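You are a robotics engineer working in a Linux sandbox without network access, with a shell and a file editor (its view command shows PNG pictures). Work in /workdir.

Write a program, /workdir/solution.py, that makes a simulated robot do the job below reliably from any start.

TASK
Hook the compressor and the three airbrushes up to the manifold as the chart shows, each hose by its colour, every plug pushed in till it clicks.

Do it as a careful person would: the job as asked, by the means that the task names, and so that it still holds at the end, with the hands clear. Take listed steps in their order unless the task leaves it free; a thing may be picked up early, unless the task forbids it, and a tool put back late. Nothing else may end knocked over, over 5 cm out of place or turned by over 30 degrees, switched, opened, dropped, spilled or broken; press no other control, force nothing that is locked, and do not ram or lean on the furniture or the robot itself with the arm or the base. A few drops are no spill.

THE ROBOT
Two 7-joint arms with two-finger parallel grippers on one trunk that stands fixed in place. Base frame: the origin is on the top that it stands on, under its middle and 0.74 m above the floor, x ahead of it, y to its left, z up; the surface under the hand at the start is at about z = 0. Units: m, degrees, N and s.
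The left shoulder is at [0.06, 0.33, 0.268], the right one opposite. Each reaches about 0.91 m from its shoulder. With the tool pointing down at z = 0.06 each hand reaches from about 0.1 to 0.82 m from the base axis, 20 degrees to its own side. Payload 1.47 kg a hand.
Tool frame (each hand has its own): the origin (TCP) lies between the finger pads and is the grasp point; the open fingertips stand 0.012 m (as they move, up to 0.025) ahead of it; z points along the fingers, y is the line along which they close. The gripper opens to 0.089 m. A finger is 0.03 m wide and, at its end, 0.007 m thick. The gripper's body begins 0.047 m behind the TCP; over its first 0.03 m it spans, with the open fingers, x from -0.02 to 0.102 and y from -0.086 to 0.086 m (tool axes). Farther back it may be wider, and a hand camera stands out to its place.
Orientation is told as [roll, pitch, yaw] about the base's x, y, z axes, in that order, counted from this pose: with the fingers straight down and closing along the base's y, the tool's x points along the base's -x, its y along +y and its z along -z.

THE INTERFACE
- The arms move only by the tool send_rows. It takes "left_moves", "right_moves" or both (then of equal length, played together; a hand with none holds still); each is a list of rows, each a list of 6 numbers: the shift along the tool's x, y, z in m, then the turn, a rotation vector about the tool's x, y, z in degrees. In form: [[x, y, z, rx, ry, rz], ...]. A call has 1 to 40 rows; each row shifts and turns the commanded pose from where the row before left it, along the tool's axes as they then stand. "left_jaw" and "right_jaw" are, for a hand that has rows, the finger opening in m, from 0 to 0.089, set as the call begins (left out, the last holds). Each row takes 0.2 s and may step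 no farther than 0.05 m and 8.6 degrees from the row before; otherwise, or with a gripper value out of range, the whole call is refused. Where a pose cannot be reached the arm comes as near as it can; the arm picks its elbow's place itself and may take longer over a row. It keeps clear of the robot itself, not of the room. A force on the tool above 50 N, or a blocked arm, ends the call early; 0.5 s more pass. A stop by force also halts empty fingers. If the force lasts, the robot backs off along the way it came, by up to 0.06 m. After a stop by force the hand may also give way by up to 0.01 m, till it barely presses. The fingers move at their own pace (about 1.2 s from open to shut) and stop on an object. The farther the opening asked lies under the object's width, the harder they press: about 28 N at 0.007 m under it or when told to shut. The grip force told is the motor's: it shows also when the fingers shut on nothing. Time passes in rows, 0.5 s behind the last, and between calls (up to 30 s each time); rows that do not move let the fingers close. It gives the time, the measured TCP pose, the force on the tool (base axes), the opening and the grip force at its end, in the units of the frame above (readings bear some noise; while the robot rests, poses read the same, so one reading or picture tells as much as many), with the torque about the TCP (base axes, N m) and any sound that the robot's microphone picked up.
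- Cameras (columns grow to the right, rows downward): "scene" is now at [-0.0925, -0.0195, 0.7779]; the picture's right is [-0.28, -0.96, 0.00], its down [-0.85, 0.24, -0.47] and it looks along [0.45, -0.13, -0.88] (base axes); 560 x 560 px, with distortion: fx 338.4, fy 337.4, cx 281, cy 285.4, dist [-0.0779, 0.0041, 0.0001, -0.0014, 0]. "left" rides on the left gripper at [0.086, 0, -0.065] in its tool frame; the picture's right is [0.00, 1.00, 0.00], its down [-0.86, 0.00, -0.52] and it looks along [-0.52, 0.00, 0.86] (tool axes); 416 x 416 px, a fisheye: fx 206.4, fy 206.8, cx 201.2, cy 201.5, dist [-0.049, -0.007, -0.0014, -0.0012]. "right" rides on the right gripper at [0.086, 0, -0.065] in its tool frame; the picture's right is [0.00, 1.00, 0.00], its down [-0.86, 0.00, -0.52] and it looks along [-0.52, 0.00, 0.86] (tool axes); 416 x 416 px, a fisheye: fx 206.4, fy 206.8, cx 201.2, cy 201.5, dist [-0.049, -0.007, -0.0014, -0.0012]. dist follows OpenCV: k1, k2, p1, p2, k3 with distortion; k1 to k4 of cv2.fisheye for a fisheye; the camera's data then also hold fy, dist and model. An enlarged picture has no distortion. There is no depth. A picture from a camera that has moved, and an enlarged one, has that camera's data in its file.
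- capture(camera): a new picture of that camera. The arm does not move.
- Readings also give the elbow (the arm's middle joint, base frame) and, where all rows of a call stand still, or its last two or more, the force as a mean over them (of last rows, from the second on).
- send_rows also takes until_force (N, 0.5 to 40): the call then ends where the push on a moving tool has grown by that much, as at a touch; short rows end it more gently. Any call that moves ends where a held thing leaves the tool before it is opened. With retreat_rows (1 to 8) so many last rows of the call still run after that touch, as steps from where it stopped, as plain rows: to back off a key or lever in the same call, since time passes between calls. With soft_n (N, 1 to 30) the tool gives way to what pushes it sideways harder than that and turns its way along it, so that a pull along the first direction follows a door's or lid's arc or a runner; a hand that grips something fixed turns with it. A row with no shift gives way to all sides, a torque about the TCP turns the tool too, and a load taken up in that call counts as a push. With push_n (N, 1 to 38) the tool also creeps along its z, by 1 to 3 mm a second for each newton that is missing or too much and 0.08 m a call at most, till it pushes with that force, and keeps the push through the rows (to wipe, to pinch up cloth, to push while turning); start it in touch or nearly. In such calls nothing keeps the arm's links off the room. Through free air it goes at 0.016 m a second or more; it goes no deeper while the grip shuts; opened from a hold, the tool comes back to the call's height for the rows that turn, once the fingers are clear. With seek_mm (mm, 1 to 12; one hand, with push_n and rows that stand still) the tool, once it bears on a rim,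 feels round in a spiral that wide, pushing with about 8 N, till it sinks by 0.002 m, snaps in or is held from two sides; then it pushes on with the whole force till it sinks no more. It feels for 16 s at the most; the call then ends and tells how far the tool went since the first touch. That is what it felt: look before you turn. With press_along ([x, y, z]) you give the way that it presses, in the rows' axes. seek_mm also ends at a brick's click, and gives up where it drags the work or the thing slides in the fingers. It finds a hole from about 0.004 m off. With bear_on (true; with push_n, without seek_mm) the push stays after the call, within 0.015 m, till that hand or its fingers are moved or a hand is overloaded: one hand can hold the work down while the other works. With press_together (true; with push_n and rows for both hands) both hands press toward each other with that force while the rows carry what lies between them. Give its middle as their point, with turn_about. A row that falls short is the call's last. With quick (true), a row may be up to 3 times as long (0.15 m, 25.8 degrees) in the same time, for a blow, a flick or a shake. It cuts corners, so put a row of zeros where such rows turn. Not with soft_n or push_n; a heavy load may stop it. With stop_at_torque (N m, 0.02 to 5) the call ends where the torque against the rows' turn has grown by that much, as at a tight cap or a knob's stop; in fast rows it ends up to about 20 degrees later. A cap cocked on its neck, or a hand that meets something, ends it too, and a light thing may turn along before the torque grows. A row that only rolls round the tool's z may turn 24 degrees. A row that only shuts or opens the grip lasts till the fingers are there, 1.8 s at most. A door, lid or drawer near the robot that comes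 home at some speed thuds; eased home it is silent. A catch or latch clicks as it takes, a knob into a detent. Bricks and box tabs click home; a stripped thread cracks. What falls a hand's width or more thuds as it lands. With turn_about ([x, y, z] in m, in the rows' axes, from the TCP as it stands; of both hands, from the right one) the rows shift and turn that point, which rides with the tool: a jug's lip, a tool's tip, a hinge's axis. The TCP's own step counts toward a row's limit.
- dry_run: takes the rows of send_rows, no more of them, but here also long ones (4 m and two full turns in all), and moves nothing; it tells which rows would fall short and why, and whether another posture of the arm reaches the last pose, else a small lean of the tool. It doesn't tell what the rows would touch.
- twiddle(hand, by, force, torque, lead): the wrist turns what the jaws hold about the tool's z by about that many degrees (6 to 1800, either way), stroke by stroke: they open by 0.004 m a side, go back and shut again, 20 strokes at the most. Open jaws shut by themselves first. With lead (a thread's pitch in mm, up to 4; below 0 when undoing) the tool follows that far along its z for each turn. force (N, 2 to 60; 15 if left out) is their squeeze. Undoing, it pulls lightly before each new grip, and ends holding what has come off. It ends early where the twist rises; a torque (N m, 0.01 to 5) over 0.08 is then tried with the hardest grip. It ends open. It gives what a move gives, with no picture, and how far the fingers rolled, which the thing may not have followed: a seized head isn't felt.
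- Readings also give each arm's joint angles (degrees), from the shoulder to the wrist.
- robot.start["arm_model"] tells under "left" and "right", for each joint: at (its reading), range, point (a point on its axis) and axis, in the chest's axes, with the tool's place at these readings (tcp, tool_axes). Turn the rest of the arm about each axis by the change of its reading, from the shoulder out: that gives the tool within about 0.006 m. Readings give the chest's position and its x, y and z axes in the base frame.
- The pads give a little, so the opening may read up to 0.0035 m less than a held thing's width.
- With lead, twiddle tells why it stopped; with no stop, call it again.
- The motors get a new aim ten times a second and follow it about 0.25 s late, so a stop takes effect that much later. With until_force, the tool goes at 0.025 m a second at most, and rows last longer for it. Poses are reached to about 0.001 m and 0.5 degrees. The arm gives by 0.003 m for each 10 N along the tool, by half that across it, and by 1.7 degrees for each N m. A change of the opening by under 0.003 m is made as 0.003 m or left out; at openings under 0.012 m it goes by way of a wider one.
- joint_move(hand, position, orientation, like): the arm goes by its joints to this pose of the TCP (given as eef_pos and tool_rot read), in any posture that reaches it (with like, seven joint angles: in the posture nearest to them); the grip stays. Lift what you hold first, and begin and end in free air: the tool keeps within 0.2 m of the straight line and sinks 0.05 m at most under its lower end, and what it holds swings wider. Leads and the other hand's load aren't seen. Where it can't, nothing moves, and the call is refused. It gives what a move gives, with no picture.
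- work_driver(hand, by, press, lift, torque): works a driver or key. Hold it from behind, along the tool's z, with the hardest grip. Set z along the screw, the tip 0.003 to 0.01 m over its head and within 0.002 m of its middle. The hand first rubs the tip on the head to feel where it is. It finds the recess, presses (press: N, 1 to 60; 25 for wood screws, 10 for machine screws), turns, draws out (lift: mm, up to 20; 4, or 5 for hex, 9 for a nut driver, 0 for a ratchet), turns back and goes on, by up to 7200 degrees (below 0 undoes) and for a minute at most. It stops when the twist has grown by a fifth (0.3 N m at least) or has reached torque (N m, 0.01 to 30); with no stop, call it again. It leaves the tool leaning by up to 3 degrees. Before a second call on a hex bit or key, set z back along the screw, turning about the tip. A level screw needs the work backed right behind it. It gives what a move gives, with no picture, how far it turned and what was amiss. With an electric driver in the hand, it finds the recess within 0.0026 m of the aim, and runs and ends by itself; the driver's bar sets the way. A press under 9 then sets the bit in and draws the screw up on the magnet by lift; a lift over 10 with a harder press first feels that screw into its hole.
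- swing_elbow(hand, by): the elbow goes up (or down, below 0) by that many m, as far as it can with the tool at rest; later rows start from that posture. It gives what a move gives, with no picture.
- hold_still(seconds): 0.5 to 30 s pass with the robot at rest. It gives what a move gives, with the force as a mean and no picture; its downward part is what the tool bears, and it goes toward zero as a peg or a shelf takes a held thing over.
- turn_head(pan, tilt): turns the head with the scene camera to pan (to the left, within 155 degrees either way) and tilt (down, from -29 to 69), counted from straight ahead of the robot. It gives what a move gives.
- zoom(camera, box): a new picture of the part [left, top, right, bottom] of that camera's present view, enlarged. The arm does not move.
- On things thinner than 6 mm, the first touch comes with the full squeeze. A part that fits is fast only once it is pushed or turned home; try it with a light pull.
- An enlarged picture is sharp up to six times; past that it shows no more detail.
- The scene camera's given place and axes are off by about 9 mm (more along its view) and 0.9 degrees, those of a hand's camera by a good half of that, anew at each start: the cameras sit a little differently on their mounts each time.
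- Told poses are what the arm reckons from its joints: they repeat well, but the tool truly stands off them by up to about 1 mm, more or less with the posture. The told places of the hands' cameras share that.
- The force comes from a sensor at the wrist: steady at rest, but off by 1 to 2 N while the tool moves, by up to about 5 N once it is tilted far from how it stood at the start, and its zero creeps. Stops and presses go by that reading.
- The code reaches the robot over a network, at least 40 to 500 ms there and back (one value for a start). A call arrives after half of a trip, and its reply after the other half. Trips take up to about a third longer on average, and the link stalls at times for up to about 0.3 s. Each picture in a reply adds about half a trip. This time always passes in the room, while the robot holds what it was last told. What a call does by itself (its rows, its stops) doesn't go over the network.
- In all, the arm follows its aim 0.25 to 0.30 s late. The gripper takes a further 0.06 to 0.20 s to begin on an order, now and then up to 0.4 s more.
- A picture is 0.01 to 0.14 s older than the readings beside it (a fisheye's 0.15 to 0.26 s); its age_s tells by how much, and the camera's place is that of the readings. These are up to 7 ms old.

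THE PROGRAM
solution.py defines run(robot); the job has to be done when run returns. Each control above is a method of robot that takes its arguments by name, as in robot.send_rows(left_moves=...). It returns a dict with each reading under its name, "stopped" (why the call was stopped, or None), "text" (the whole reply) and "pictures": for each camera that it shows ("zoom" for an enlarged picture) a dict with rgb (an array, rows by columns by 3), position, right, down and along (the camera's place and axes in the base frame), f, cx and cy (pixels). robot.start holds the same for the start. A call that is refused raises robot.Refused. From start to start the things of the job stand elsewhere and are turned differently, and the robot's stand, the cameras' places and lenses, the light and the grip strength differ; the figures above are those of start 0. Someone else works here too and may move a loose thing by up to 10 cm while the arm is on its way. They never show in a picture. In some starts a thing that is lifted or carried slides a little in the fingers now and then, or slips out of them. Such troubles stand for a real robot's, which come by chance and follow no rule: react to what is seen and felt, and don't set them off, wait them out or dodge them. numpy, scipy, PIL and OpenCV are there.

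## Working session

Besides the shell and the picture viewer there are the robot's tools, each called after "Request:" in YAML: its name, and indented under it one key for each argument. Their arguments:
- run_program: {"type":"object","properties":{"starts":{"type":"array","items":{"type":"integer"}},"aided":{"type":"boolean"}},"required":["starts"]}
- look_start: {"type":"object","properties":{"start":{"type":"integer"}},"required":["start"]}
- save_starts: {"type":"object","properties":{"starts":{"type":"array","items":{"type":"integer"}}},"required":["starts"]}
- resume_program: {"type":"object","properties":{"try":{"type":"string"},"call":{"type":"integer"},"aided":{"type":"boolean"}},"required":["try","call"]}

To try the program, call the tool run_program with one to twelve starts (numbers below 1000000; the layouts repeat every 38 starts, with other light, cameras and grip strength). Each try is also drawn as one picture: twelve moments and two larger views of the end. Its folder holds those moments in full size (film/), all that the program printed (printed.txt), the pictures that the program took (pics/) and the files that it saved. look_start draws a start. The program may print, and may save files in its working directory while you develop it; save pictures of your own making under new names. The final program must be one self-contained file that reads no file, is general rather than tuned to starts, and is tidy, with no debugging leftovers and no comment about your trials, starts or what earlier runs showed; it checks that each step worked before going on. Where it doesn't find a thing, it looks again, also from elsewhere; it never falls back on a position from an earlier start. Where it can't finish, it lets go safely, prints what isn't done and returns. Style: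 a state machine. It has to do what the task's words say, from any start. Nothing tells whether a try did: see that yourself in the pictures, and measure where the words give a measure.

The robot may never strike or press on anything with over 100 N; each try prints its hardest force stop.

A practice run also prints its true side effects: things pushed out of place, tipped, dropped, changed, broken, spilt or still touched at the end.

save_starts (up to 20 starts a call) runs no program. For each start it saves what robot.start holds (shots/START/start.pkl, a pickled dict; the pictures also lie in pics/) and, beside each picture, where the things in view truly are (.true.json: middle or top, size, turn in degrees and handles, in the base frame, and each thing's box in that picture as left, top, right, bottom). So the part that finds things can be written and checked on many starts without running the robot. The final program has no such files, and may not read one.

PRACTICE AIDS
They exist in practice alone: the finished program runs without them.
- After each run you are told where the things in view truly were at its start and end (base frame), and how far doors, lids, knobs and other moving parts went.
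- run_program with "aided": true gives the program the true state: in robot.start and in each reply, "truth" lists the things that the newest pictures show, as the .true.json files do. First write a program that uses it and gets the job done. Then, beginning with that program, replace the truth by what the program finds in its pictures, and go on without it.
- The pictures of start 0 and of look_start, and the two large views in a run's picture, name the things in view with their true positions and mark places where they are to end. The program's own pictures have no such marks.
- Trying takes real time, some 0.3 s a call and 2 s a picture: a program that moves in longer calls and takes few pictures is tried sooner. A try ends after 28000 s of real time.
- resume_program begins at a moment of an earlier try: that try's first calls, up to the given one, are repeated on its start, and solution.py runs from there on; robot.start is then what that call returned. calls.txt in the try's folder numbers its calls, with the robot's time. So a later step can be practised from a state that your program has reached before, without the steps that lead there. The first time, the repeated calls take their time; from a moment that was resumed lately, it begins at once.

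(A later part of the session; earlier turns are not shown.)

```bash
cd /workdir && wc -l src/*.py && cat build.sh && cat src/a_geometry.py src/e_robot.py
```

```text
  273 src/a_geometry.py
   96 src/b_colour.py
  139 src/c_fixtures.py
  189 src/d_plugs.py
  274 src/e_robot.py
   92 src/f_bench.py
  202 src/g_fetch.py
  453 src/h_job.py
 1718 total
#!/bin/bash
cd /workdir; cat src/[a-z]_*.py "$@" > solution.py; python3 -m py_compile solution.py
"""Hooks a compressor and three airbrushes up to a manifold, as the chart on the bench shows."""
import collections
import contextlib
import copy
import functools
import itertools
import math

import cv2
import numpy as np
from scipy import ndimage
from scipy.optimize import least_squares
from scipy.spatial.transform import Rotation

HANDS = ("left", "right")
UP = np.array([0.0, 0.0, 1.0])
TOOL_DOWN = np.diag([-1.0, 1.0, -1.0])


# ---------------------------------------------------------------- geometry

def unit(v):
    v = np.asarray(v, float)
    return v / np.linalg.norm(v, axis=-1, keepdims=True)


def heading(yaw):
    angle = np.radians(yaw)
    return np.stack([np.cos(angle), np.sin(angle), 0 * angle], -1)


def yaw_of(v):
    return math.degrees(math.atan2(v[1], v[0]))


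def wrap(angle, middle=0.0):
    return (angle - middle + 180.0) % 360.0 - 180.0 + middle


def level_axes(yaw):
    """Rows: the heading, the way to its left, and up."""
    return np.array([heading(yaw), heading(yaw + 90), UP])


def turn(vector):
    """Matrix of a rotation vector given in radians."""
    return cv2.Rodrigues(np.asarray(vector, float))[0]


def tool_axes(roll=0.0, pitch=0.0, yaw=0.0):
    return Rotation.from_euler("xyz", [roll, pitch, yaw], degrees=True).as_matrix() @ TOOL_DOWN


def tool_angles(axes):
    return Rotation.from_matrix(axes @ TOOL_DOWN).as_euler("xyz", degrees=True)


class Pose(collections.namedtuple("Pose", "place yaw lean", defaults=[np.zeros(3)])):
    """A tool pose: the fingers point down at a yaw that counts whole turns, then lean by a rotation vector."""

    @property
    def axes(self):
        return turn(np.radians(self.lean)) @ tool_axes(yaw=self.yaw)

    def shifted(self, shift):
        return self._replace(place=self.place + shift)

    def at_height(self, z):
        return self.shifted((z - self.place[2]) * UP)

    def drawn_back(self, by):
        return self.shifted(-by * self.axes[:, 2])

    def drawn_up(self, z):
        """Drawn back along the fingers till it is at least so high."""
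        return self.drawn_back(max(z - self.place[2], 0) / -self.axes[2, 2])

    def toward(self, other, share):
        return Pose(*(mine + share * (theirs - mine) for mine, theirs in zip(self, other)))


class View:
    """A picture with the camera that took it."""

    def __init__(self, picture):
        self.rgb = picture.get("rgb")
        self.place = np.array(picture["position"], float)
        u, _, vt = np.linalg.svd(np.array([picture["right"], picture["down"], picture["along"]], float).T)
        self.axes = u @ vt
        self.focal = np.array([picture["f"], picture.get("fy", picture["f"])], float)
        self.centre = np.array([picture["cx"], picture["cy"]], float)
        self.model = picture.get("model")
        self.dist = np.array(picture.get("dist", ()), float)

    def paint(self):
        return paint_of(self.rgb)

    def moved(self, rotation, shift):
        """The same picture, with the camera carried by x -> rotation x + shift."""
        other = copy.copy(self)
        other.place = rotation @ self.place + shift
        other.axes = rotation @ self.axes
        return other

    def project(self, points):
        c = (np.asarray(points, float) - self.place) @ self.axes
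        if self.model == "fisheye":
            r = np.hypot(c[..., 0], c[..., 1]) + 1e-12
            t = np.arctan2(r, c[..., 2])
            gain = t * np.polyval(np.r_[self.dist[::-1], 1.0], t * t) / r
            return c[..., :2] * gain[..., None] * self.focal + self.centre
        x, y = (c[..., i] / np.maximum(c[..., 2], 1e-4) for i in (0, 1))
        if self.dist.size:
            k1, k2, p1, p2, k3 = self.dist
            r2 = np.minimum(x * x + y * y, 3.0)
            gain = 1 + r2 * (k1 + r2 * (k2 + r2 * k3))
            x, y = (x * gain + 2 * p1 * x * y + p2 * (r2 + 2 * x * x),
                    y * gain + p1 * (r2 + 2 * y * y) + 2 * p2 * x * y)
        return np.stack([x, y], -1) * self.focal + self.centre

    def rays(self, pixels):
        pixels = np.asarray(pixels, float)
        flat = ((pixels - self.centre) / self.focal).reshape(-1, 1, 2)
        if self.model == "fisheye":
            flat = cv2.fisheye.undistortPoints(flat, np.eye(3), self.dist)
        elif self.dist.size:
            flat = cv2.undistortPoints(flat, np.eye(3), self.dist)
        rays = unit(np.c_[flat.reshape(-1, 2), np.ones(len(flat))]) @ self.axes.T
        return rays.reshape(pixels.shape[:-1] + (3,))

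    def at_height(self, pixels, z):
        rays = self.rays(pixels)
        return self.place + rays * ((z - self.place[2]) / rays[..., 2])[..., None]

    def shows(self, points, layers):
        """The paint at these points; nought where the picture doesn't reach."""
        return sample(self.paint[..., layers], self.project(points))

    def covers(self, points):
        pixels = self.project(points)
        return np.all((pixels > 1) & (pixels < len(self.rgb) - 2), -1)

    def scale(self, points):
        """Pixels to the metre at these points."""
        depth = (np.asarray(points) - self.place) @ self.axes[:, 2]
        return self.focal[0] / np.where(depth > 1e-3, depth, np.inf)


class Chain:
    """Kinematics of one arm."""

    def __init__(self, model, chest):
        self.zero = np.radians(model["at"])
        self.limits = np.array(model["range"], float)
        self.points = np.array(model["point"]) + chest
        self.axes = unit(model["axis"])
        self.tcp = np.array(model["tcp"]) + chest
        self.tool = np.array(model["tool_axes"]).T
        self.side = np.sign(self.points[0, 1])
        self.shoulder = self.points[1]
        self.foot = np.array([np.r_[self.shoulder[:2], z, 0.06] for z in np.arange(0.0, self.shoulder[2], 0.04)])

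    def frames(self, joints):
        """Point and axis of each joint, and the tool's place and axes."""
        rotation, shift = np.eye(3), np.zeros(3)
        points, axes = np.empty((7, 3)), np.empty((7, 3))
        for i, angle in enumerate(np.radians(joints) - self.zero):
            points[i] = rotation @ self.points[i] + shift
            axes[i] = rotation @ self.axes[i]
            rotation = rotation @ turn(self.axes[i] * angle)
            shift = points[i] - rotation @ self.points[i]
        return points, axes, rotation @ self.tcp + shift, rotation @ self.tool

    def solve(self, place, axes, seed, held):
        """Joint angles near the seed that reach the pose while one joint is held, or None."""
        joints = np.array(seed, float)
        free = [i for i in range(7) if i != held]
        for _ in range(25):
            points, spins, tcp, tool = self.frames(joints)
            error = np.r_[place - tcp, 0.2 * cv2.Rodrigues(axes @ tool.T)[0].ravel()]
            if np.linalg.norm(error) < 5e-4:
                return joints
            jacobian = np.c_[np.cross(spins, tcp - points), 0.2 * spins].T[:, free]
            step = np.degrees(jacobian.T @ np.linalg.solve(jacobian @ jacobian.T + 1e-4 * np.eye(6), error))
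            joints[free] += step * min(1.0, 25.0 / max(np.abs(step).max(), 1e-9))
        return None

    def postures(self, place, yaw, axes):
        """Postures that reach a pose, from the one with the elbow on top outward, each with its swing.

        The last joint counts the whole turn that the yaw tells, so it may lie beyond its range.
        """
        bearing = yaw_of(place - 0.25 * axes[:, 2] - self.shoulder)
        seed = [-self.side * bearing, 10.0, 0.0, 125.0, 0.0, 45.0, -180.0 + self.side * (yaw - bearing)]
        first = self.solve(place, axes, seed, 2)
        if first is None:
            return []
        found = [(0.0, first)]
        for way in (-1, 1):
            joints = first
            for swing in range(10, 70, 10):
                joints = self.solve(place, axes, joints + np.eye(7)[6] * 10 * way, 6)
                if joints is None:
                    break
                found.append((swing, joints))
        return found

    def slack(self, joints):
        """Degrees left to the nearest joint limit."""
        return float(np.minimum(joints - self.limits[:, 0], self.limits[:, 1] - joints).min())

    def balls(self, joints):
        """Spheres (x, y, z, radius) that hold the arm from its shoulder to its flange."""
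        points, axes, tcp, tool = self.frames(joints)
        shoulder, elbow, wrist, flange = points[1], points[3], points[4], points[6]
        balls = []
        for share, bulge in ((0.0, 0.075), (0.3, 0.07), (0.6, 0.02), (0.85, 0.0)):
            middle = shoulder + share * (points[2] - shoulder)
            balls += [np.r_[middle + sign * bulge * axes[1], 0.055] for sign in (-1, 1)]
        for share, bulge in ((0.0, 0.085), (0.2, 0.08), (0.4, 0.04), (0.6, 0.0), (0.8, 0.02), (1.0, 0.03)):
            middle = elbow + share * (wrist - elbow)
            spin = axes[3] if share < 0.5 else axes[5]
            balls += [np.r_[middle + sign * bulge * spin, 0.055] for sign in (-1, 1)]
        balls += [np.r_[flange - back * tool[:, 2], 0.05] for back in (0.0, 0.05, 0.1)]
        return np.array(balls)


def tip_reach(opening):
    """How far the fingertips stand ahead of the TCP."""
    return math.sqrt(0.055 ** 2 - (opening / 2 - 0.009) ** 2) - 0.030


def gripper_balls(place, axes, opening):
    """Spheres (x, y, z, radius) that hold the gripper and its camera."""
    half, tip = opening / 2, tip_reach(opening)
    finger = [(x, half + 0.0035, tip - back, 0.0035) for x in (-0.0115, 0.0, 0.0115) for back in (0.0035, 0.015)]
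    finger += [(x, half + out, tip - back, radius) for x in (-0.009, 0.009)
               for out, back, radius in ((0.007, 0.027, 0.007), (0.007, 0.038, 0.007),
                                         (0.016, 0.05, 0.009), (0.026, 0.061, 0.009))]
    finger += [(0.0, 0.036, -0.062, 0.02), (0.0, 0.02, -0.1, 0.036)]
    body = [(0.0, 0.0, -0.067, 0.022), (0.0, 0.0, -0.14, 0.042),
            (0.086, 0.0, -0.068, 0.022), (0.073, 0.0, -0.1, 0.018), (0.055, 0.0, -0.135, 0.018)]
    balls = np.array(finger + [(x, -y, z, r) for x, y, z, r in finger] + body)
    return np.c_[balls[:, :3] @ axes.T + place, balls[:, 3]]


class Box:
    """An upright box, given by its spans in a frame that is turned about the vertical."""

    def __init__(self, origin, yaw, along, across, height):
        self.origin = np.array([origin[0], origin[1], 0.0])
        self.axes = level_axes(yaw).T
        self.low, self.high = np.array([along, across, height], float).T

    def distances(self, points):
        """How far the points lie outside; below nought for those within."""
        local = (points - self.origin) @ self.axes
        out = np.maximum(self.low - local, local - self.high)
        return np.linalg.norm(np.maximum(out, 0), axis=-1) + np.minimum(out.max(-1), 0)


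def distances_to(boxes, points):
    return np.min([box.distances(points) for box in boxes], 0)


def least_gap(boxes, balls):
    return float((distances_to(boxes, balls[:, :3]) - balls[:, 3]).min())


def gap_between(balls, others):
    apart = np.linalg.norm(balls[:, None, :3] - others[None, :, :3], axis=2)
    return float((apart - balls[:, None, 3] - others[None, :, 3]).min())


# ---------------------------------------------------------------- the robot

ARM_STIFFNESS = 1550.0
LOOK_RISE, CARRY_HEIGHT, FREE_HEIGHT = 0.09, 0.15, 0.19
TOUCH_FORCE, SNAG_FORCE = 8.0, 10.0
TRUNK = Box((0, 0), 0, (-0.1, 0.06), (-0.04, 0.04), (0, 0.9))
PARKS = {"left": Pose(np.array([0.29, 0.35, 0.31]), 80.0), "right": Pose(np.array([0.33, -0.52, 0.29]), -90.0)}


class Setback(Exception):
    """A step didn't work out."""


class Refusal(Setback):
    """The robot didn't take an order."""


class Rig:
    """The robot with its newest readings, what it has heard and the boxes that it keeps clear of."""

    def __init__(self, robot):
        self.robot = robot
        self.readings = dict(robot.start)
        self.heard = []
        self.boxes = [TRUNK, Box((0, 0), 0, (-1, 2), (0.53, 2), (0, 2))]
        self.scene = View(robot.start["pictures"]["scene"])
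        self.correction = (np.eye(3), np.zeros(3))
        self.arms = {hand: Arm(self, hand) for hand in HANDS}

    def call(self, control, **arguments):
        try:
            reply = getattr(self.robot, control)(**arguments)
        except self.robot.Refused as refusal:
            raise Refusal(f"{control} was refused: {refusal}") from None
        self.readings.update(reply)
        sounds = " ".join(line for line in reply["text"].splitlines() if line.startswith("heard"))
        self.heard += [sound for sound in ("snap", "pop") if sound in sounds]
        return reply

    @contextlib.contextmanager
    def among(self, boxes):
        """Keeps clear of other boxes for a while."""
        usual, self.boxes = self.boxes, boxes
        try:
            yield
        finally:
            self.boxes = usual

    def zoom(self, camera, view, point, reach):
        """An enlarged picture of what lies within reach of a point."""
        size = len(view.rgb)
        half = int(np.clip(reach * view.scale(point), size / 12, size / 2))
        column, row = np.clip(view.project(point), half, size - half).astype(int).tolist()
        box = [column - half, row - half, column + half, row + half]
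        return View(self.call("zoom", camera=camera, box=box)["pictures"]["zoom"])

    def face(self, pan, tilt):
        """Turns the head; the scene camera's correction turns with it."""
        self.call("turn_head", pan=pan, tilt=tilt)
        before, self.scene = self.scene, View(self.call("capture", camera="scene")["pictures"]["scene"])
        carry = self.scene.axes @ before.axes.T
        rotation, shift = self.correction
        offset = carry @ (rotation @ before.place + shift - before.place)
        rotation = carry @ rotation @ carry.T
        self.correction = rotation, self.scene.place + offset - rotation @ self.scene.place

    def look(self, point, reach):
        return self.zoom("scene", self.scene.moved(*self.correction), np.array(point), reach).moved(*self.correction)

    def overview(self):
        return View(self.call("capture", camera="scene")["pictures"]["scene"]).moved(*self.correction)


class Arm:
    """One arm with its gripper and camera."""

    def __init__(self, rig, hand):
        self.rig, self.hand = rig, hand
        self.chain = Chain(rig.readings["arm_model"][hand], np.array(rig.readings["chest position"]))
        self.camera = View(rig.readings["pictures"][hand])
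        self.camera.place, self.camera.axes = CAMERA_PLACE, CAMERA_AXES
        self.shut = False
        self.correction = (np.eye(3), np.zeros(3))

    def reading(self, name):
        return np.array(self.rig.readings[f"{self.hand}_{name}"], float)

    @property
    def other(self):
        return next(arm for arm in self.rig.arms.values() if arm is not self)

    @property
    def joints(self):
        return self.reading("joint angles")

    @property
    def opening(self):
        return float(self.reading("width"))

    @property
    def holds(self):
        return self.shut and self.opening > 0.002

    @property
    def pose(self):
        place, axes = self.reading("eef_pos"), tool_axes(*self.reading("tool_rot"))
        lean = np.cross(-UP, axes[:, 2])
        lean *= math.acos(np.clip(-axes[2, 2], -1, 1)) / max(np.linalg.norm(lean), 1e-9)
        about = self.chain.side * (self.joints[6] + 180 - self.joints[0] - self.joints[2])
        return Pose(place, wrap(yaw_of(turn(-lean) @ -axes[:, 0]), about), np.degrees(lean))

    def natural_yaw(self, yaw):
        """The same heading, counted so that this arm's last joint can get there."""
        return wrap(yaw, self.chain.side * 135)

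    # Planning

    def balls(self):
        pose = self.pose
        return np.r_[self.chain.foot, self.chain.balls(self.joints), gripper_balls(pose.place, pose.axes, self.opening)]

    def room(self, balls, others):
        return min(least_gap(self.rig.boxes, balls), gap_between(balls, others))

    def posture(self, pose, near=None, opening=None):
        """The easiest joint angles that reach a pose and the room that they leave, or None."""
        others, hand = self.other.balls(), gripper_balls(pose.place, pose.axes, opening or self.opening)
        hand_room = self.room(hand, np.r_[others, self.chain.foot])
        choices = []
        for swing, joints in self.chain.postures(pose.place, pose.yaw, pose.axes) if hand_room > 0 else []:
            slack, room = self.chain.slack(joints), self.room(self.chain.balls(joints), others)
            if slack > 4 and room > 0:
                cost = swing + 4 * max(0, 20 - slack) + 1500 * max(0, 0.05 - room)
                cost += 0 if near is None else 0.5 * np.abs(joints - near)[:6].max()
                choices.append((cost, joints, min(room, hand_room)))
        return min(choices, key=lambda choice: choice[0])[1:] if choices else None

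    def reaches(self, grasp):
        """Whether the hand can come down to a pose along its fingers."""
        return all(self.posture(grasp.drawn_back(by)) for by in (0.0, LOOK_RISE))

    def plan(self, poses, start=None):
        """Short hops along the straight lines through these poses, each with its posture; or None."""
        start, joints, hops = (start, self.posture(start)[0], []) if start else (self.pose, self.joints, [])
        for goal in poses:
            count = max(np.linalg.norm(goal.place - start.place) / 0.17, abs(goal.yaw - start.yaw) / 50,
                        np.linalg.norm(goal.lean - start.lean) / 25)
            for share in np.linspace(0, 1, math.ceil(count) + 1)[1:] if count > 0.02 else []:
                pose = start.toward(goal, share)
                found = self.posture(pose, joints)
                if found is None or not self.passes(joints, found[0]):
                    return None
                joints = found[0]
                hops.append((pose, joints))
            start = goal
        return hops

    def passes(self, start, end):
        """Whether the arm keeps clear between two postures, or at least gets no closer than it was."""
        others, rooms = self.other.balls(), []
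        for joints in np.linspace(start, end, 6)[:-1]:
            hand = gripper_balls(*self.chain.frames(joints)[2:], self.opening)
            rooms.append(self.room(np.r_[self.chain.balls(joints), hand], others))
        return min(rooms) >= min(rooms[0] - 0.002, 0)

    # Moving

    def travel(self, goal):
        """Goes to a pose by way of the air above the hoses: straight if it can, else over the bench's open middle."""
        start, end = (pose.drawn_up(CARRY_HEIGHT if self.holds else FREE_HEIGHT) for pose in (self.pose, goal))
        top = max(start.place[2], end.place[2])
        detours = [[], [start.at_height(top), end.at_height(top)]]
        for rise, ahead in itertools.product((0.0, 0.08), (0.3, 0.25, 0.36)):
            bends = [pose._replace(place=np.array([ahead, pose.place[1], top + rise])) for pose in (start, end)]
            detours += [[bends[0].toward(bends[1], 0.5)], bends]
        leaving, arriving = ([pose] if self.posture(pose) else [] for pose in (start, end))
        self.follow(leaving + detour + arriving + [goal] for detour in detours)

    def follow(self, routes):
        """Takes the first route that is open. Low over the bench, or with a load, the hand feels its way."""
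        for hops in map(self.plan, routes):
            if hops is not None:
                with contextlib.suppress(Refusal):
                    for pose, joints in hops:
                        wary = self.holds or min(self.pose.place[2], pose.place[2]) < FREE_HEIGHT - 0.005
                        if wary:
                            self.creep(pose)
                            DEBUG_DRIFT(self, pose, joints)
                        if not wary or pose.place[2] > CARRY_HEIGHT - 0.01 and np.abs(self.joints - joints).max() > 15:
                            self.act("joint_move", hand=self.hand, position=pose.place.tolist(),
                                     orientation=tool_angles(pose.axes).tolist(), like=joints.tolist())
                    return
        raise Setback(f"the {self.hand} arm finds no way")

    def act(self, control, **arguments):
        stopped = self.rig.call(control, **arguments)["stopped"]
        if stopped:
            raise Setback(f"the {self.hand} arm was stopped: {stopped}")

    def rows_to(self, goal):
        start = self.pose
        twist = Rotation.from_matrix(start.axes.T @ goal.axes).as_rotvec()
        count = math.ceil(np.clip(max(math.dist(goal.place, start.place) / 0.005, np.linalg.norm(twist) / 0.1), 1, 40))
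        return [np.r_[(start.axes @ turn(twist * i / count)).T @ (goal.place - start.place), np.degrees(twist)] / count
                for i in range(count)]

    def moves(self, rows):
        return {f"{self.hand}_moves": np.array(rows, float).tolist()}

    def feel(self, goal, force=TOUCH_FORCE):
        """Goes slowly toward a pose; tells whether it got there without a touch."""
        return not self.rig.call("send_rows", until_force=force, **self.moves(self.rows_to(goal)))["stopped"]

    def creep(self, goal):
        """Goes slowly to a pose; at a touch or a tug it backs off a little."""
        start = self.pose
        if not self.feel(goal, SNAG_FORCE):
            self.feel(self.pose.toward(start, 0.015 / max(math.dist(self.pose.place, start.place), 0.015)))
            raise Setback(f"the {self.hand} hand was held up on its way, or lost its load")

    def nudge(self, shift):
        """Shifts the commanded pose, whatever holds the tool back, and gives the force on it at rest."""
        count = math.ceil(np.linalg.norm(shift) / 0.004) or 1
        self.act("send_rows", **self.moves([np.r_[self.pose.axes.T @ shift / count, 0, 0, 0]] * count + [np.zeros(6)]))
        return self.reading("force")

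    def jaw(self, opening):
        self.shut = opening == 0
        self.act("send_rows", **self.moves([np.zeros(6)]), **{f"{self.hand}_jaw": opening})

    def withdraw(self):
        """Lets go and draws the hand up. If a hose has caught on it, it gives way to the pull and tries again."""
        if self.holds:
            self.jaw(max(self.opening + 0.006, 0.017))
        self.feel(self.pose.drawn_back(0.06), SNAG_FORCE)
        for _ in range(5):
            heights = [z for z in (0.28, 0.24) if self.posture(self.pose.at_height(z))] + [FREE_HEIGHT]
            if self.feel(self.pose.at_height(heights[0]), SNAG_FORCE):
                self.jaw(FINGER_OPENING)
                return
            self.feel(self.pose.shifted(0.03 * unit(self.reading("force") - [3, 0, 0])), 2 * SNAG_FORCE)
        raise Setback(f"the {self.hand} hand is caught")

    def park(self):
        if np.linalg.norm(self.pose.place - PARKS[self.hand].place) > 0.01:
            self.travel(PARKS[self.hand])

    # Looking

    def look(self, point, reach):
        """An enlarged picture around a point. The view also holds the tool's place and axes at that time."""
        pose = self.pose
        view = self.rig.zoom(self.hand, self.camera.moved(*self.correction).moved(pose.axes, pose.place), point, reach)
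        turned = Rotation.from_matrix(view.axes @ CAMERA_AXES.T).as_matrix()
        place = view.place - turned @ CAMERA_PLACE
        view = view.moved(turned.T, -turned.T @ place).moved(*self.correction).moved(turned, place)
        view.tool = place, turned
        return view

    def viewpoint(self, point, distance, yaw, pitch):
        """The pose from which the camera sees a point just past the fingertips."""
        pose = Pose(np.zeros(3), yaw, pitch * heading(yaw + 90))
        return pose.shifted(point - pose.axes @ (CAMERA_PLACE + distance * unit([-0.45, 0, 0.89])))

    def calibrate(self):
        """Finds how the camera truly sits from where it sees the fingers; tells whether they were seen well."""
        self.correction = (np.eye(3), np.zeros(3))
        pose = self.pose
        view = self.look(pose.place + 0.008 * pose.axes[:, 2], 0.032)
        place, axes = view.tool
        *self.correction, share = fit_fingers(view.moved(axes.T, -axes.T @ place), self.opening)
        return share > 0.7
```

```bash
cd /workdir && cat src/f_bench.py src/g_fetch.py
```

```text
# ---------------------------------------------------------------- the bench

EMPTY, STARTED, SEATED = range(3)
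TRIES_IN_TURN = 5
GRASP_BEHIND = 0.011
PINCH_TO_TIP = GRASP_BEHIND + TRUE_TIP


class Socket:
    """A socket, the colour of the hose that belongs in it, the hand that serves it and the stage when it is due."""

    def __init__(self, name, mouth, yaw, colour, hand, stage):
        self.name, self.mouth, self.yaw, self.colour, self.hand, self.stage = name, mouth, yaw, colour, hand, stage
        self.state = EMPTY
        self.tries = 0
        self.has_clicked = False
        self.bad_spots = []

    @property
    def turn(self):
        """A socket that gives trouble lets others go first."""
        return self.stage + self.tries // TRIES_IN_TURN

    @property
    def way(self):
        return heading(self.yaw)

    def mishaps_at(self, place):
        """How often things went wrong after reaching for this socket's plug or hose there."""
        return sum(math.dist(place, spot) < 0.02 for spot in self.bad_spots)

    def pose_for(self, depth, grip, lean):
        """The tool's pose that puts a plug's tip so deep in, if the plug is pinched at this point of the tool."""
        pose = Pose(self.mouth + (depth - PINCH_TO_TIP) * self.way, self.yaw, lean)
        return pose.shifted(-pose.axes @ grip)

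    def box(self):
        front, across = 0.0 if self.state == EMPTY else -0.035, np.array([-0.011, 0.011])
        return Box(self.mouth, self.yaw, (front, 0.03), across, self.mouth[2] + across)

    def shows_plug(self, view):
        sleeve = self.mouth + grid(np.linspace(-0.029, -0.017, 5), span(0.004, 0.002), [0.0]) @ level_axes(self.yaw)
        return view.shows(sleeve, self.colour).mean() > 0.5


class Bench:
    """The sockets and what stands around them.

    The manifold's inlet is due first, since its plug lies where the other hoses will hang. A hose that has its
    left plug in pushes its right one out into the open, so the airbrushes come last.
    """

    def __init__(self, ports, brushes, port_colours, handle_colours, chart_edge):
        self.yaw = yaw_of(ports[0] - brushes[-1]) - 90
        self.manifold, self.holder, self.chart_edge = ports.mean(0), brushes.mean(0), chart_edge
        self.outlet = None
        self.fixed = [Socket("manifold IN", ports[0], self.yaw, BLACK, "right", 0)]
        self.fixed += [Socket(f"port {i}", ports[i], self.yaw, port_colours[i - 1], "left", 1) for i in (3, 2, 1)]
        self.fixed += [Socket(f"{NAMES[colour]} airbrush", mouth, self.yaw, colour, "right", 2)
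                       for mouth, colour in zip(brushes, handle_colours)]

    @property
    def sockets(self):
        return self.fixed + [self.outlet] * (self.outlet is not None)

    def mate(self, socket):
        return next(other for other in self.sockets if other.colour == socket.colour and other is not socket)

    def margin(self, points):
        """How far these points lie within the left and right edges of the bench's top."""
        across = (points - self.holder) @ heading(self.yaw + 90)
        return np.minimum(across + 0.42, 0.86 - across)

    def boxes(self, without=()):
        left = (self.chart_edge - self.manifold) @ heading(self.yaw + 90)
        boxes = [TRUNK,
                 Box(self.manifold, self.yaw, (0.024, 0.06), (-0.122, 0.122), (0, 0.073)),
                 Box(self.manifold, self.yaw, (0.046, 0.06), (-0.122, 0.122), (0, 0.104)),
                 Box(self.manifold, self.yaw, (0.025, 0.07), (-0.155, 0.155), (0, 0.01)),
                 Box(self.manifold, self.yaw, (0.105, 0.3), (left - 0.42, left), (0, 0.2)),
                 Box(self.manifold, self.yaw, (0.145, 0.3), (left - 0.42, left), (0, 0.38)),
                 Box(self.holder, self.yaw, (0.022, 0.086), (-0.12, 0.12), (0, 0.195)),
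                 Box(self.holder, self.yaw, (0.022, 0.065), (-0.145, 0.145), (0, 0.015)),
                 Box(self.holder, self.yaw, (0.34, 2), (-2, 2), (0, 2)),
                 Box(self.holder, self.yaw, (-2, 2), (0.94, 2), (0, 2))]
        if self.outlet:
            boxes.append(Box(self.outlet.mouth, self.outlet.yaw, (0.125, 0.18), (-0.03, 0.03), (0, 0.125)))
            if "compressor" not in without:
                boxes.append(Box(self.outlet.mouth, self.outlet.yaw, (0.022, 0.19), (-0.06, 0.06), (0, 0.105)))
        return boxes + [socket.box() for socket in self.sockets if socket not in without]


# ---------------------------------------------------------------- taking things off the bench

PAD_HALF, PAD_THICKNESS, TIP_CLEARANCE = 0.0145, 0.007, 0.001
CLUTTER_LIMIT = 0.09
STIFF_LENGTH, LINK_LENGTH, SEATED_LENGTH = 0.12, 0.2, 0.036

Part = collections.namedtuple("Part", "radius opening widths leans")
PLUG = Part(PLUG_HEIGHT, 0.025, (0.0135, 0.0163), [(0, 0), (0, 18), (0, -18), (15, 0), (-15, 0), (0, 32), (0, -32),
                                                   (12, 25), (12, -25), (-12, 25), (-12, -25)])
HOSE = Part(0.003, 0.017, (0.002, 0.008), [(0, 0), (0, 15), (0, -15), (0, 28), (0, -28)])


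class Grasp(collections.namedtuple("Grasp", "arm part place yaw lean", defaults=[(0, 0)])):
    """A way to pinch a plug or a hose that lies on the bench: where, at which yaw, and with which roll and pitch."""

    @property
    def pose(self):
        """The tool's pose, with the fingers' lowest corner just clear of the bench."""
        pose = Pose(np.zeros(3), self.yaw, np.r_[self.lean, 0] @ level_axes(self.yaw))
        along, across, down = pose.axes.T
        height = (TIP_CLEARANCE + PAD_HALF * abs(along[2]) + (self.part.opening / 2 + PAD_THICKNESS) * abs(across[2])
                  - tip_reach(self.part.opening) * down[2])
        pinch = -PAD_HALF * np.clip(2 * along[2], -0.8, 0.8) * along
        pinch += (self.part.radius - height - pinch[2]) / down[2] * down
        return pose.shifted(self.place - pinch).at_height(height)

    def reachable(self):
        return self.arm.reaches(self.pose)

    def cluttered(self, view):
        """Whether hoses or plugs lie in the room that the fingers need on either side."""
        beside = np.arange(self.part.radius + 0.004, self.part.opening / 2 + PAD_THICKNESS + 0.0025, 0.001)
        sides = np.array([grid(span(PAD_HALF + 0.003, 0.001), side * beside) for side in (-1, 1)])
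        spots = self.place * [1, 1, 0] + HOSE_HEIGHT * UP + sides @ level_axes(self.yaw)[:2]
        return view.shows(spots, slice(LIGHT)).max(2).mean(1).max() > CLUTTER_LIMIT


def plug_grasp(takers, place, yaw):
    """A grasp from which a plug can be pushed into a socket, or None. A second hand helps if it needn't turn far."""
    for arm, limit in zip(takers, (360, 135)):
        grasp = Grasp(arm, PLUG, place - GRASP_BEHIND * heading(yaw), arm.natural_yaw(yaw))
        if abs(grasp.yaw) < limit and grasp.reachable():
            return grasp
    return None


def trailed(nodes, lead):
    """Where a chain's nodes come to lie when its first one is led along each of many paths."""
    links = np.linalg.norm(np.diff(nodes, axis=0), axis=1)
    chains = np.repeat(nodes[:, None], lead.shape[1], 1)
    for chains[0] in lead:
        for i, link in enumerate(links):
            chains[i + 1] = chains[i] + link * unit(chains[i + 1] - chains[i])
    return chains


def thinned(places, order, apart, count):
    """The first so many indices of an order whose places lie apart from each other."""
    kept = []
    while len(order) and len(kept) < count:
        kept.append(order[0])
        order = order[np.linalg.norm(places[order] - places[order[0]], axis=1) > apart]
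    return kept


class Move(collections.namedtuple("Move", "cost grasp start lay")):
    """A grasp, and the poses where the hand starts to come down again and where it lets go."""

    def path(self, pose):
        """From the pose of the grasp: out from under the sockets, up, across, and down while going forward."""
        free = pose.drawn_back(0.025).shifted(0.02 * unit((self.start.place - pose.place) * [1, 1, 0] + 1e-6))
        return [free, free.at_height(self.start.place[2]), self.start, self.lay.shifted(0.02 * UP)]


class Fetch:
    """Plans how to bring a plug that can't be taken as it lies to an open spot."""

    def __init__(self, rig, bench, socket, takers, views, plug, mate_plug):
        self.rig, self.bench, self.socket, self.takers, self.plug = rig, bench, socket, takers, plug
        self.mate = bench.mate(socket)
        self.top = TopView(views, [other for other in bench.sockets if other.state != EMPTY and other is not self.mate])
        self.free_room = self.top.free_room(socket.colour)
        self.chance = np.random.default_rng(socket.tries)
        self.points, self.yaws = self.trace(mate_plug)

    def trace(self, mate_plug):
        """Points along the hose from the wanted plug on, and the heading toward that plug at each."""
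        colour = self.socket.colour
        if self.plug:
            points, yaws = trace_hose(self.top, colour, self.plug.place, self.plug.yaw + 180)
            return points, yaws + 180
        if self.mate.state != EMPTY:
            start, yaw = self.as_seen(self.seat), self.mate.yaw + 180
        elif mate_plug:
            start, yaw = mate_plug.place, mate_plug.yaw + 180
        else:
            middle = self.bench.manifold - 0.2 * heading(self.bench.yaw)
            start, yaw, _ = find_hose(self.top, colour, middle, 90 * self.takers[0].chain.side, 0.18)
        points, yaws = trace_hose(self.top, colour, start, yaw)
        return points[::-1], yaws[::-1]

    @property
    def seat(self):
        return self.mate.mouth - SEATED_LENGTH * self.mate.way

    def as_seen(self, point):
        """Where a raised point seems to lie on the bench."""
        return self.rig.scene.at_height(self.rig.scene.project(point), HOSE_HEIGHT)

    def whim(self, shape=None):
        """Noise for the costs that grows with each try, so that a move which didn't help isn't made again and again."""
        return self.chance.normal(0, 0.015 * min(self.socket.tries, 4), shape)

    def grasps(self):
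        """The free spots on the plug and the hose with the ways to hold them, the easiest first."""
        spots = [(i, HOSE, self.points[i], self.yaws[i - 2:i + 3].mean()) for i in range(7, len(self.points) - 3, 2)]
        if self.plug:
            spots += [(1, PLUG, self.plug.place - GRASP_BEHIND * heading(self.plug.yaw), self.plug.yaw)]
        options = []
        for i, part, place, yaw in spots:
            if not Grasp(None, part, place, yaw).cluttered(self.top):
                cost = 0.6 * i * HOSE_STEP + 0.15 * self.socket.mishaps_at(place) + self.whim()
                for arm, flip, lean in itertools.product(self.rig.arms.values(), (0, 180), part.leans):
                    grasp, side = Grasp(arm, part, place, arm.natural_yaw(yaw + flip), lean), arm.chain.side
                    strain = 0.002 * math.hypot(*lean) + 0.0003 * abs(grasp.yaw - 90 * side) + max(0, -side * place[1])
                    options.append((cost + strain + 0.3 * self.whim(), i, grasp))
        return sorted(options, key=lambda option: option[0])

    def best(self):
        """The cheapest move from three different spots, or None."""
        moves, done = [], []
        for cost, i, grasp in self.grasps()[:500]:
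            if all(abs(i - j) > 4 or arm not in (grasp.arm, None) for j, arm in done) and grasp.reachable():
                move = self.move_for(i, grasp)
                done.append((i, None if move else grasp.arm))
                moves += [move._replace(cost=move.cost + cost)] if move else []
                if len(moves) == 3 or len(done) == 14:
                    break
        return min(moves, key=lambda move: move.cost, default=None)

    def anchor_for(self, i, places):
        """For each place of the held point: the point from which the hose will run to it, and the cost of its slack.

        A hose springs back from a tight bend or a hump, and it mustn't be pulled taut against its socket.
        """
        if self.mate.state == EMPTY:
            slack = np.linalg.norm(self.points[i] - self.points[-1]) - np.linalg.norm(places - self.points[-1], axis=1)
            return self.points[-1], 0.8 * np.maximum(slack - 0.08, 0) + 0.3 * np.maximum(-slack - 0.04, 0)
        seat, out = self.seat * [1, 1, 0], -self.mate.way
        to_seat = np.linalg.norm(self.points[i:] - self.as_seen(self.seat), axis=1)
        length = (to_seat.argmin() * HOSE_STEP + to_seat.min() - np.linalg.norm(self.as_seen(self.seat) - seat))
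        apart = np.linalg.norm(places - seat, axis=1)
        leg = (length ** 2 - apart ** 2) / (2 * np.maximum(length - (places - seat) @ out, 1e-6))
        knees = seat + leg[:, None] * out
        bend = np.degrees(np.arccos(np.clip(unit(places - knees) @ out, -1, 1)))
        taut = (apart > 0.9 * length) | (leg < 0.06)
        return knees, np.where(taut, np.inf, 0.004 * np.maximum(bend - 100, 0))

    def move_for(self, i, grasp):
        """The best move from a grasp at the hose's point i, or None."""
        length, yaw = i * HOSE_STEP, wrap(grasp.yaw, self.yaws[i])
        yaw = yaw if abs(yaw - self.yaws[i]) < 90 else yaw + 180
        places = grasp.place * [1, 1, 0] + grid(span(0.3, 0.015), span(0.3, 0.015), [0.0])
        anchors, costs = self.anchor_for(i, places)
        turns = wrap(np.degrees(np.arctan2(*(places - anchors)[:, 1::-1].T)) - yaw)
        starts = places + min(length / 2, 0.05) * heading(yaw + turns)
        stiff = min(length, STIFF_LENGTH)
        shares = np.linspace(0, 1, 16)[:, None]
        hands = grasp.place + shares[..., None] * (starts - grasp.place)
        lead = np.r_[hands, places[None]] + stiff * heading(yaw + np.r_[shares, [[1]]] * turns)
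        marks = np.linspace(length - stiff, 0, math.ceil((length - stiff) / LINK_LENGTH) + 1)
        chains = np.r_[places[None], trailed(self.points[np.round(marks / HOSE_STEP).astype(int)], lead)] * [1, 1, 0]
        plugs, ways = chains[-1], unit(chains[-1] - chains[-2])
        pushed = np.maximum(((plugs - self.points[0]) * ways).sum(1), (places - grasp.place) @ heading(yaw)).clip(0)
        costs = (costs + self.awkwardness(plugs, ways) + 6 * np.maximum(0.035 - self.free_room(places), 0)
                 + 0.4 * np.linalg.norm(places - grasp.place, axis=1) + 0.0007 * np.abs(turns)
                 + 2 * (length > STIFF_LENGTH) * pushed + 0.5 * self.whim(len(places)))
        usable = (np.isfinite(costs) & (np.abs(turns) < 100) & (np.linalg.norm(plugs - self.points[0], axis=1) > 0.04)
                  & (distances_to(self.rig.boxes, places + 0.05 * UP) > 0.04) & (self.bench.margin(plugs) > 0.06))
        for j in thinned(places, np.flatnonzero(usable)[np.argsort(costs[usable])], 0.025, 20):
            lay = grasp._replace(place=places[j], yaw=grasp.yaw + turns[j])
            if lay.reachable() and plug_grasp(self.takers, plugs[j], yaw_of(ways[j])):
                for lift in (0.075, 0.04):
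                    move = Move(costs[j], grasp, lay._replace(place=starts[j]).pose.shifted(lift * UP), lay.pose)
                    if grasp.arm.plan(move.path(grasp.pose), grasp.pose):
                        DEBUG_MOVE(self, move, length, plugs[j], yaw_of(ways[j]))
                        return move
        return None

    def awkwardness(self, plugs, ways):
        """How hard it would be to take a plug that lay at each of these places, pointing that way."""
        room = np.min([self.free_room(plugs + by * ways) for by in (-0.03, -0.01, 0.02)], 0)
        from_fixtures = np.minimum(*(distances_to(self.rig.boxes, plugs + z * UP) for z in (PORT_HEIGHT, BRUSH_HEIGHT)))
        first, last = self.takers[0].chain, self.takers[-1].chain
        shoulders = np.where(ways[:, 1:2] * last.side > 0, last.shoulder, first.shoulder)
        from_shoulder = np.linalg.norm((plugs - shoulders)[:, :2], axis=1)
        lacking = (1.5 * np.maximum(0.05 - room, 0) + 1.5 * np.maximum(0.08 - from_fixtures, 0)
                   + np.maximum(0.27 - from_shoulder, 0) + np.maximum(from_shoulder - 0.65, 0)
                   + np.maximum(0.17 - plugs[:, 0], 0) + 0.3 * np.maximum(plugs[:, 1] - 0.4, 0))
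        return 4 * lacking + 0.1 * np.linalg.norm(plugs - self.socket.mouth, axis=1)
```

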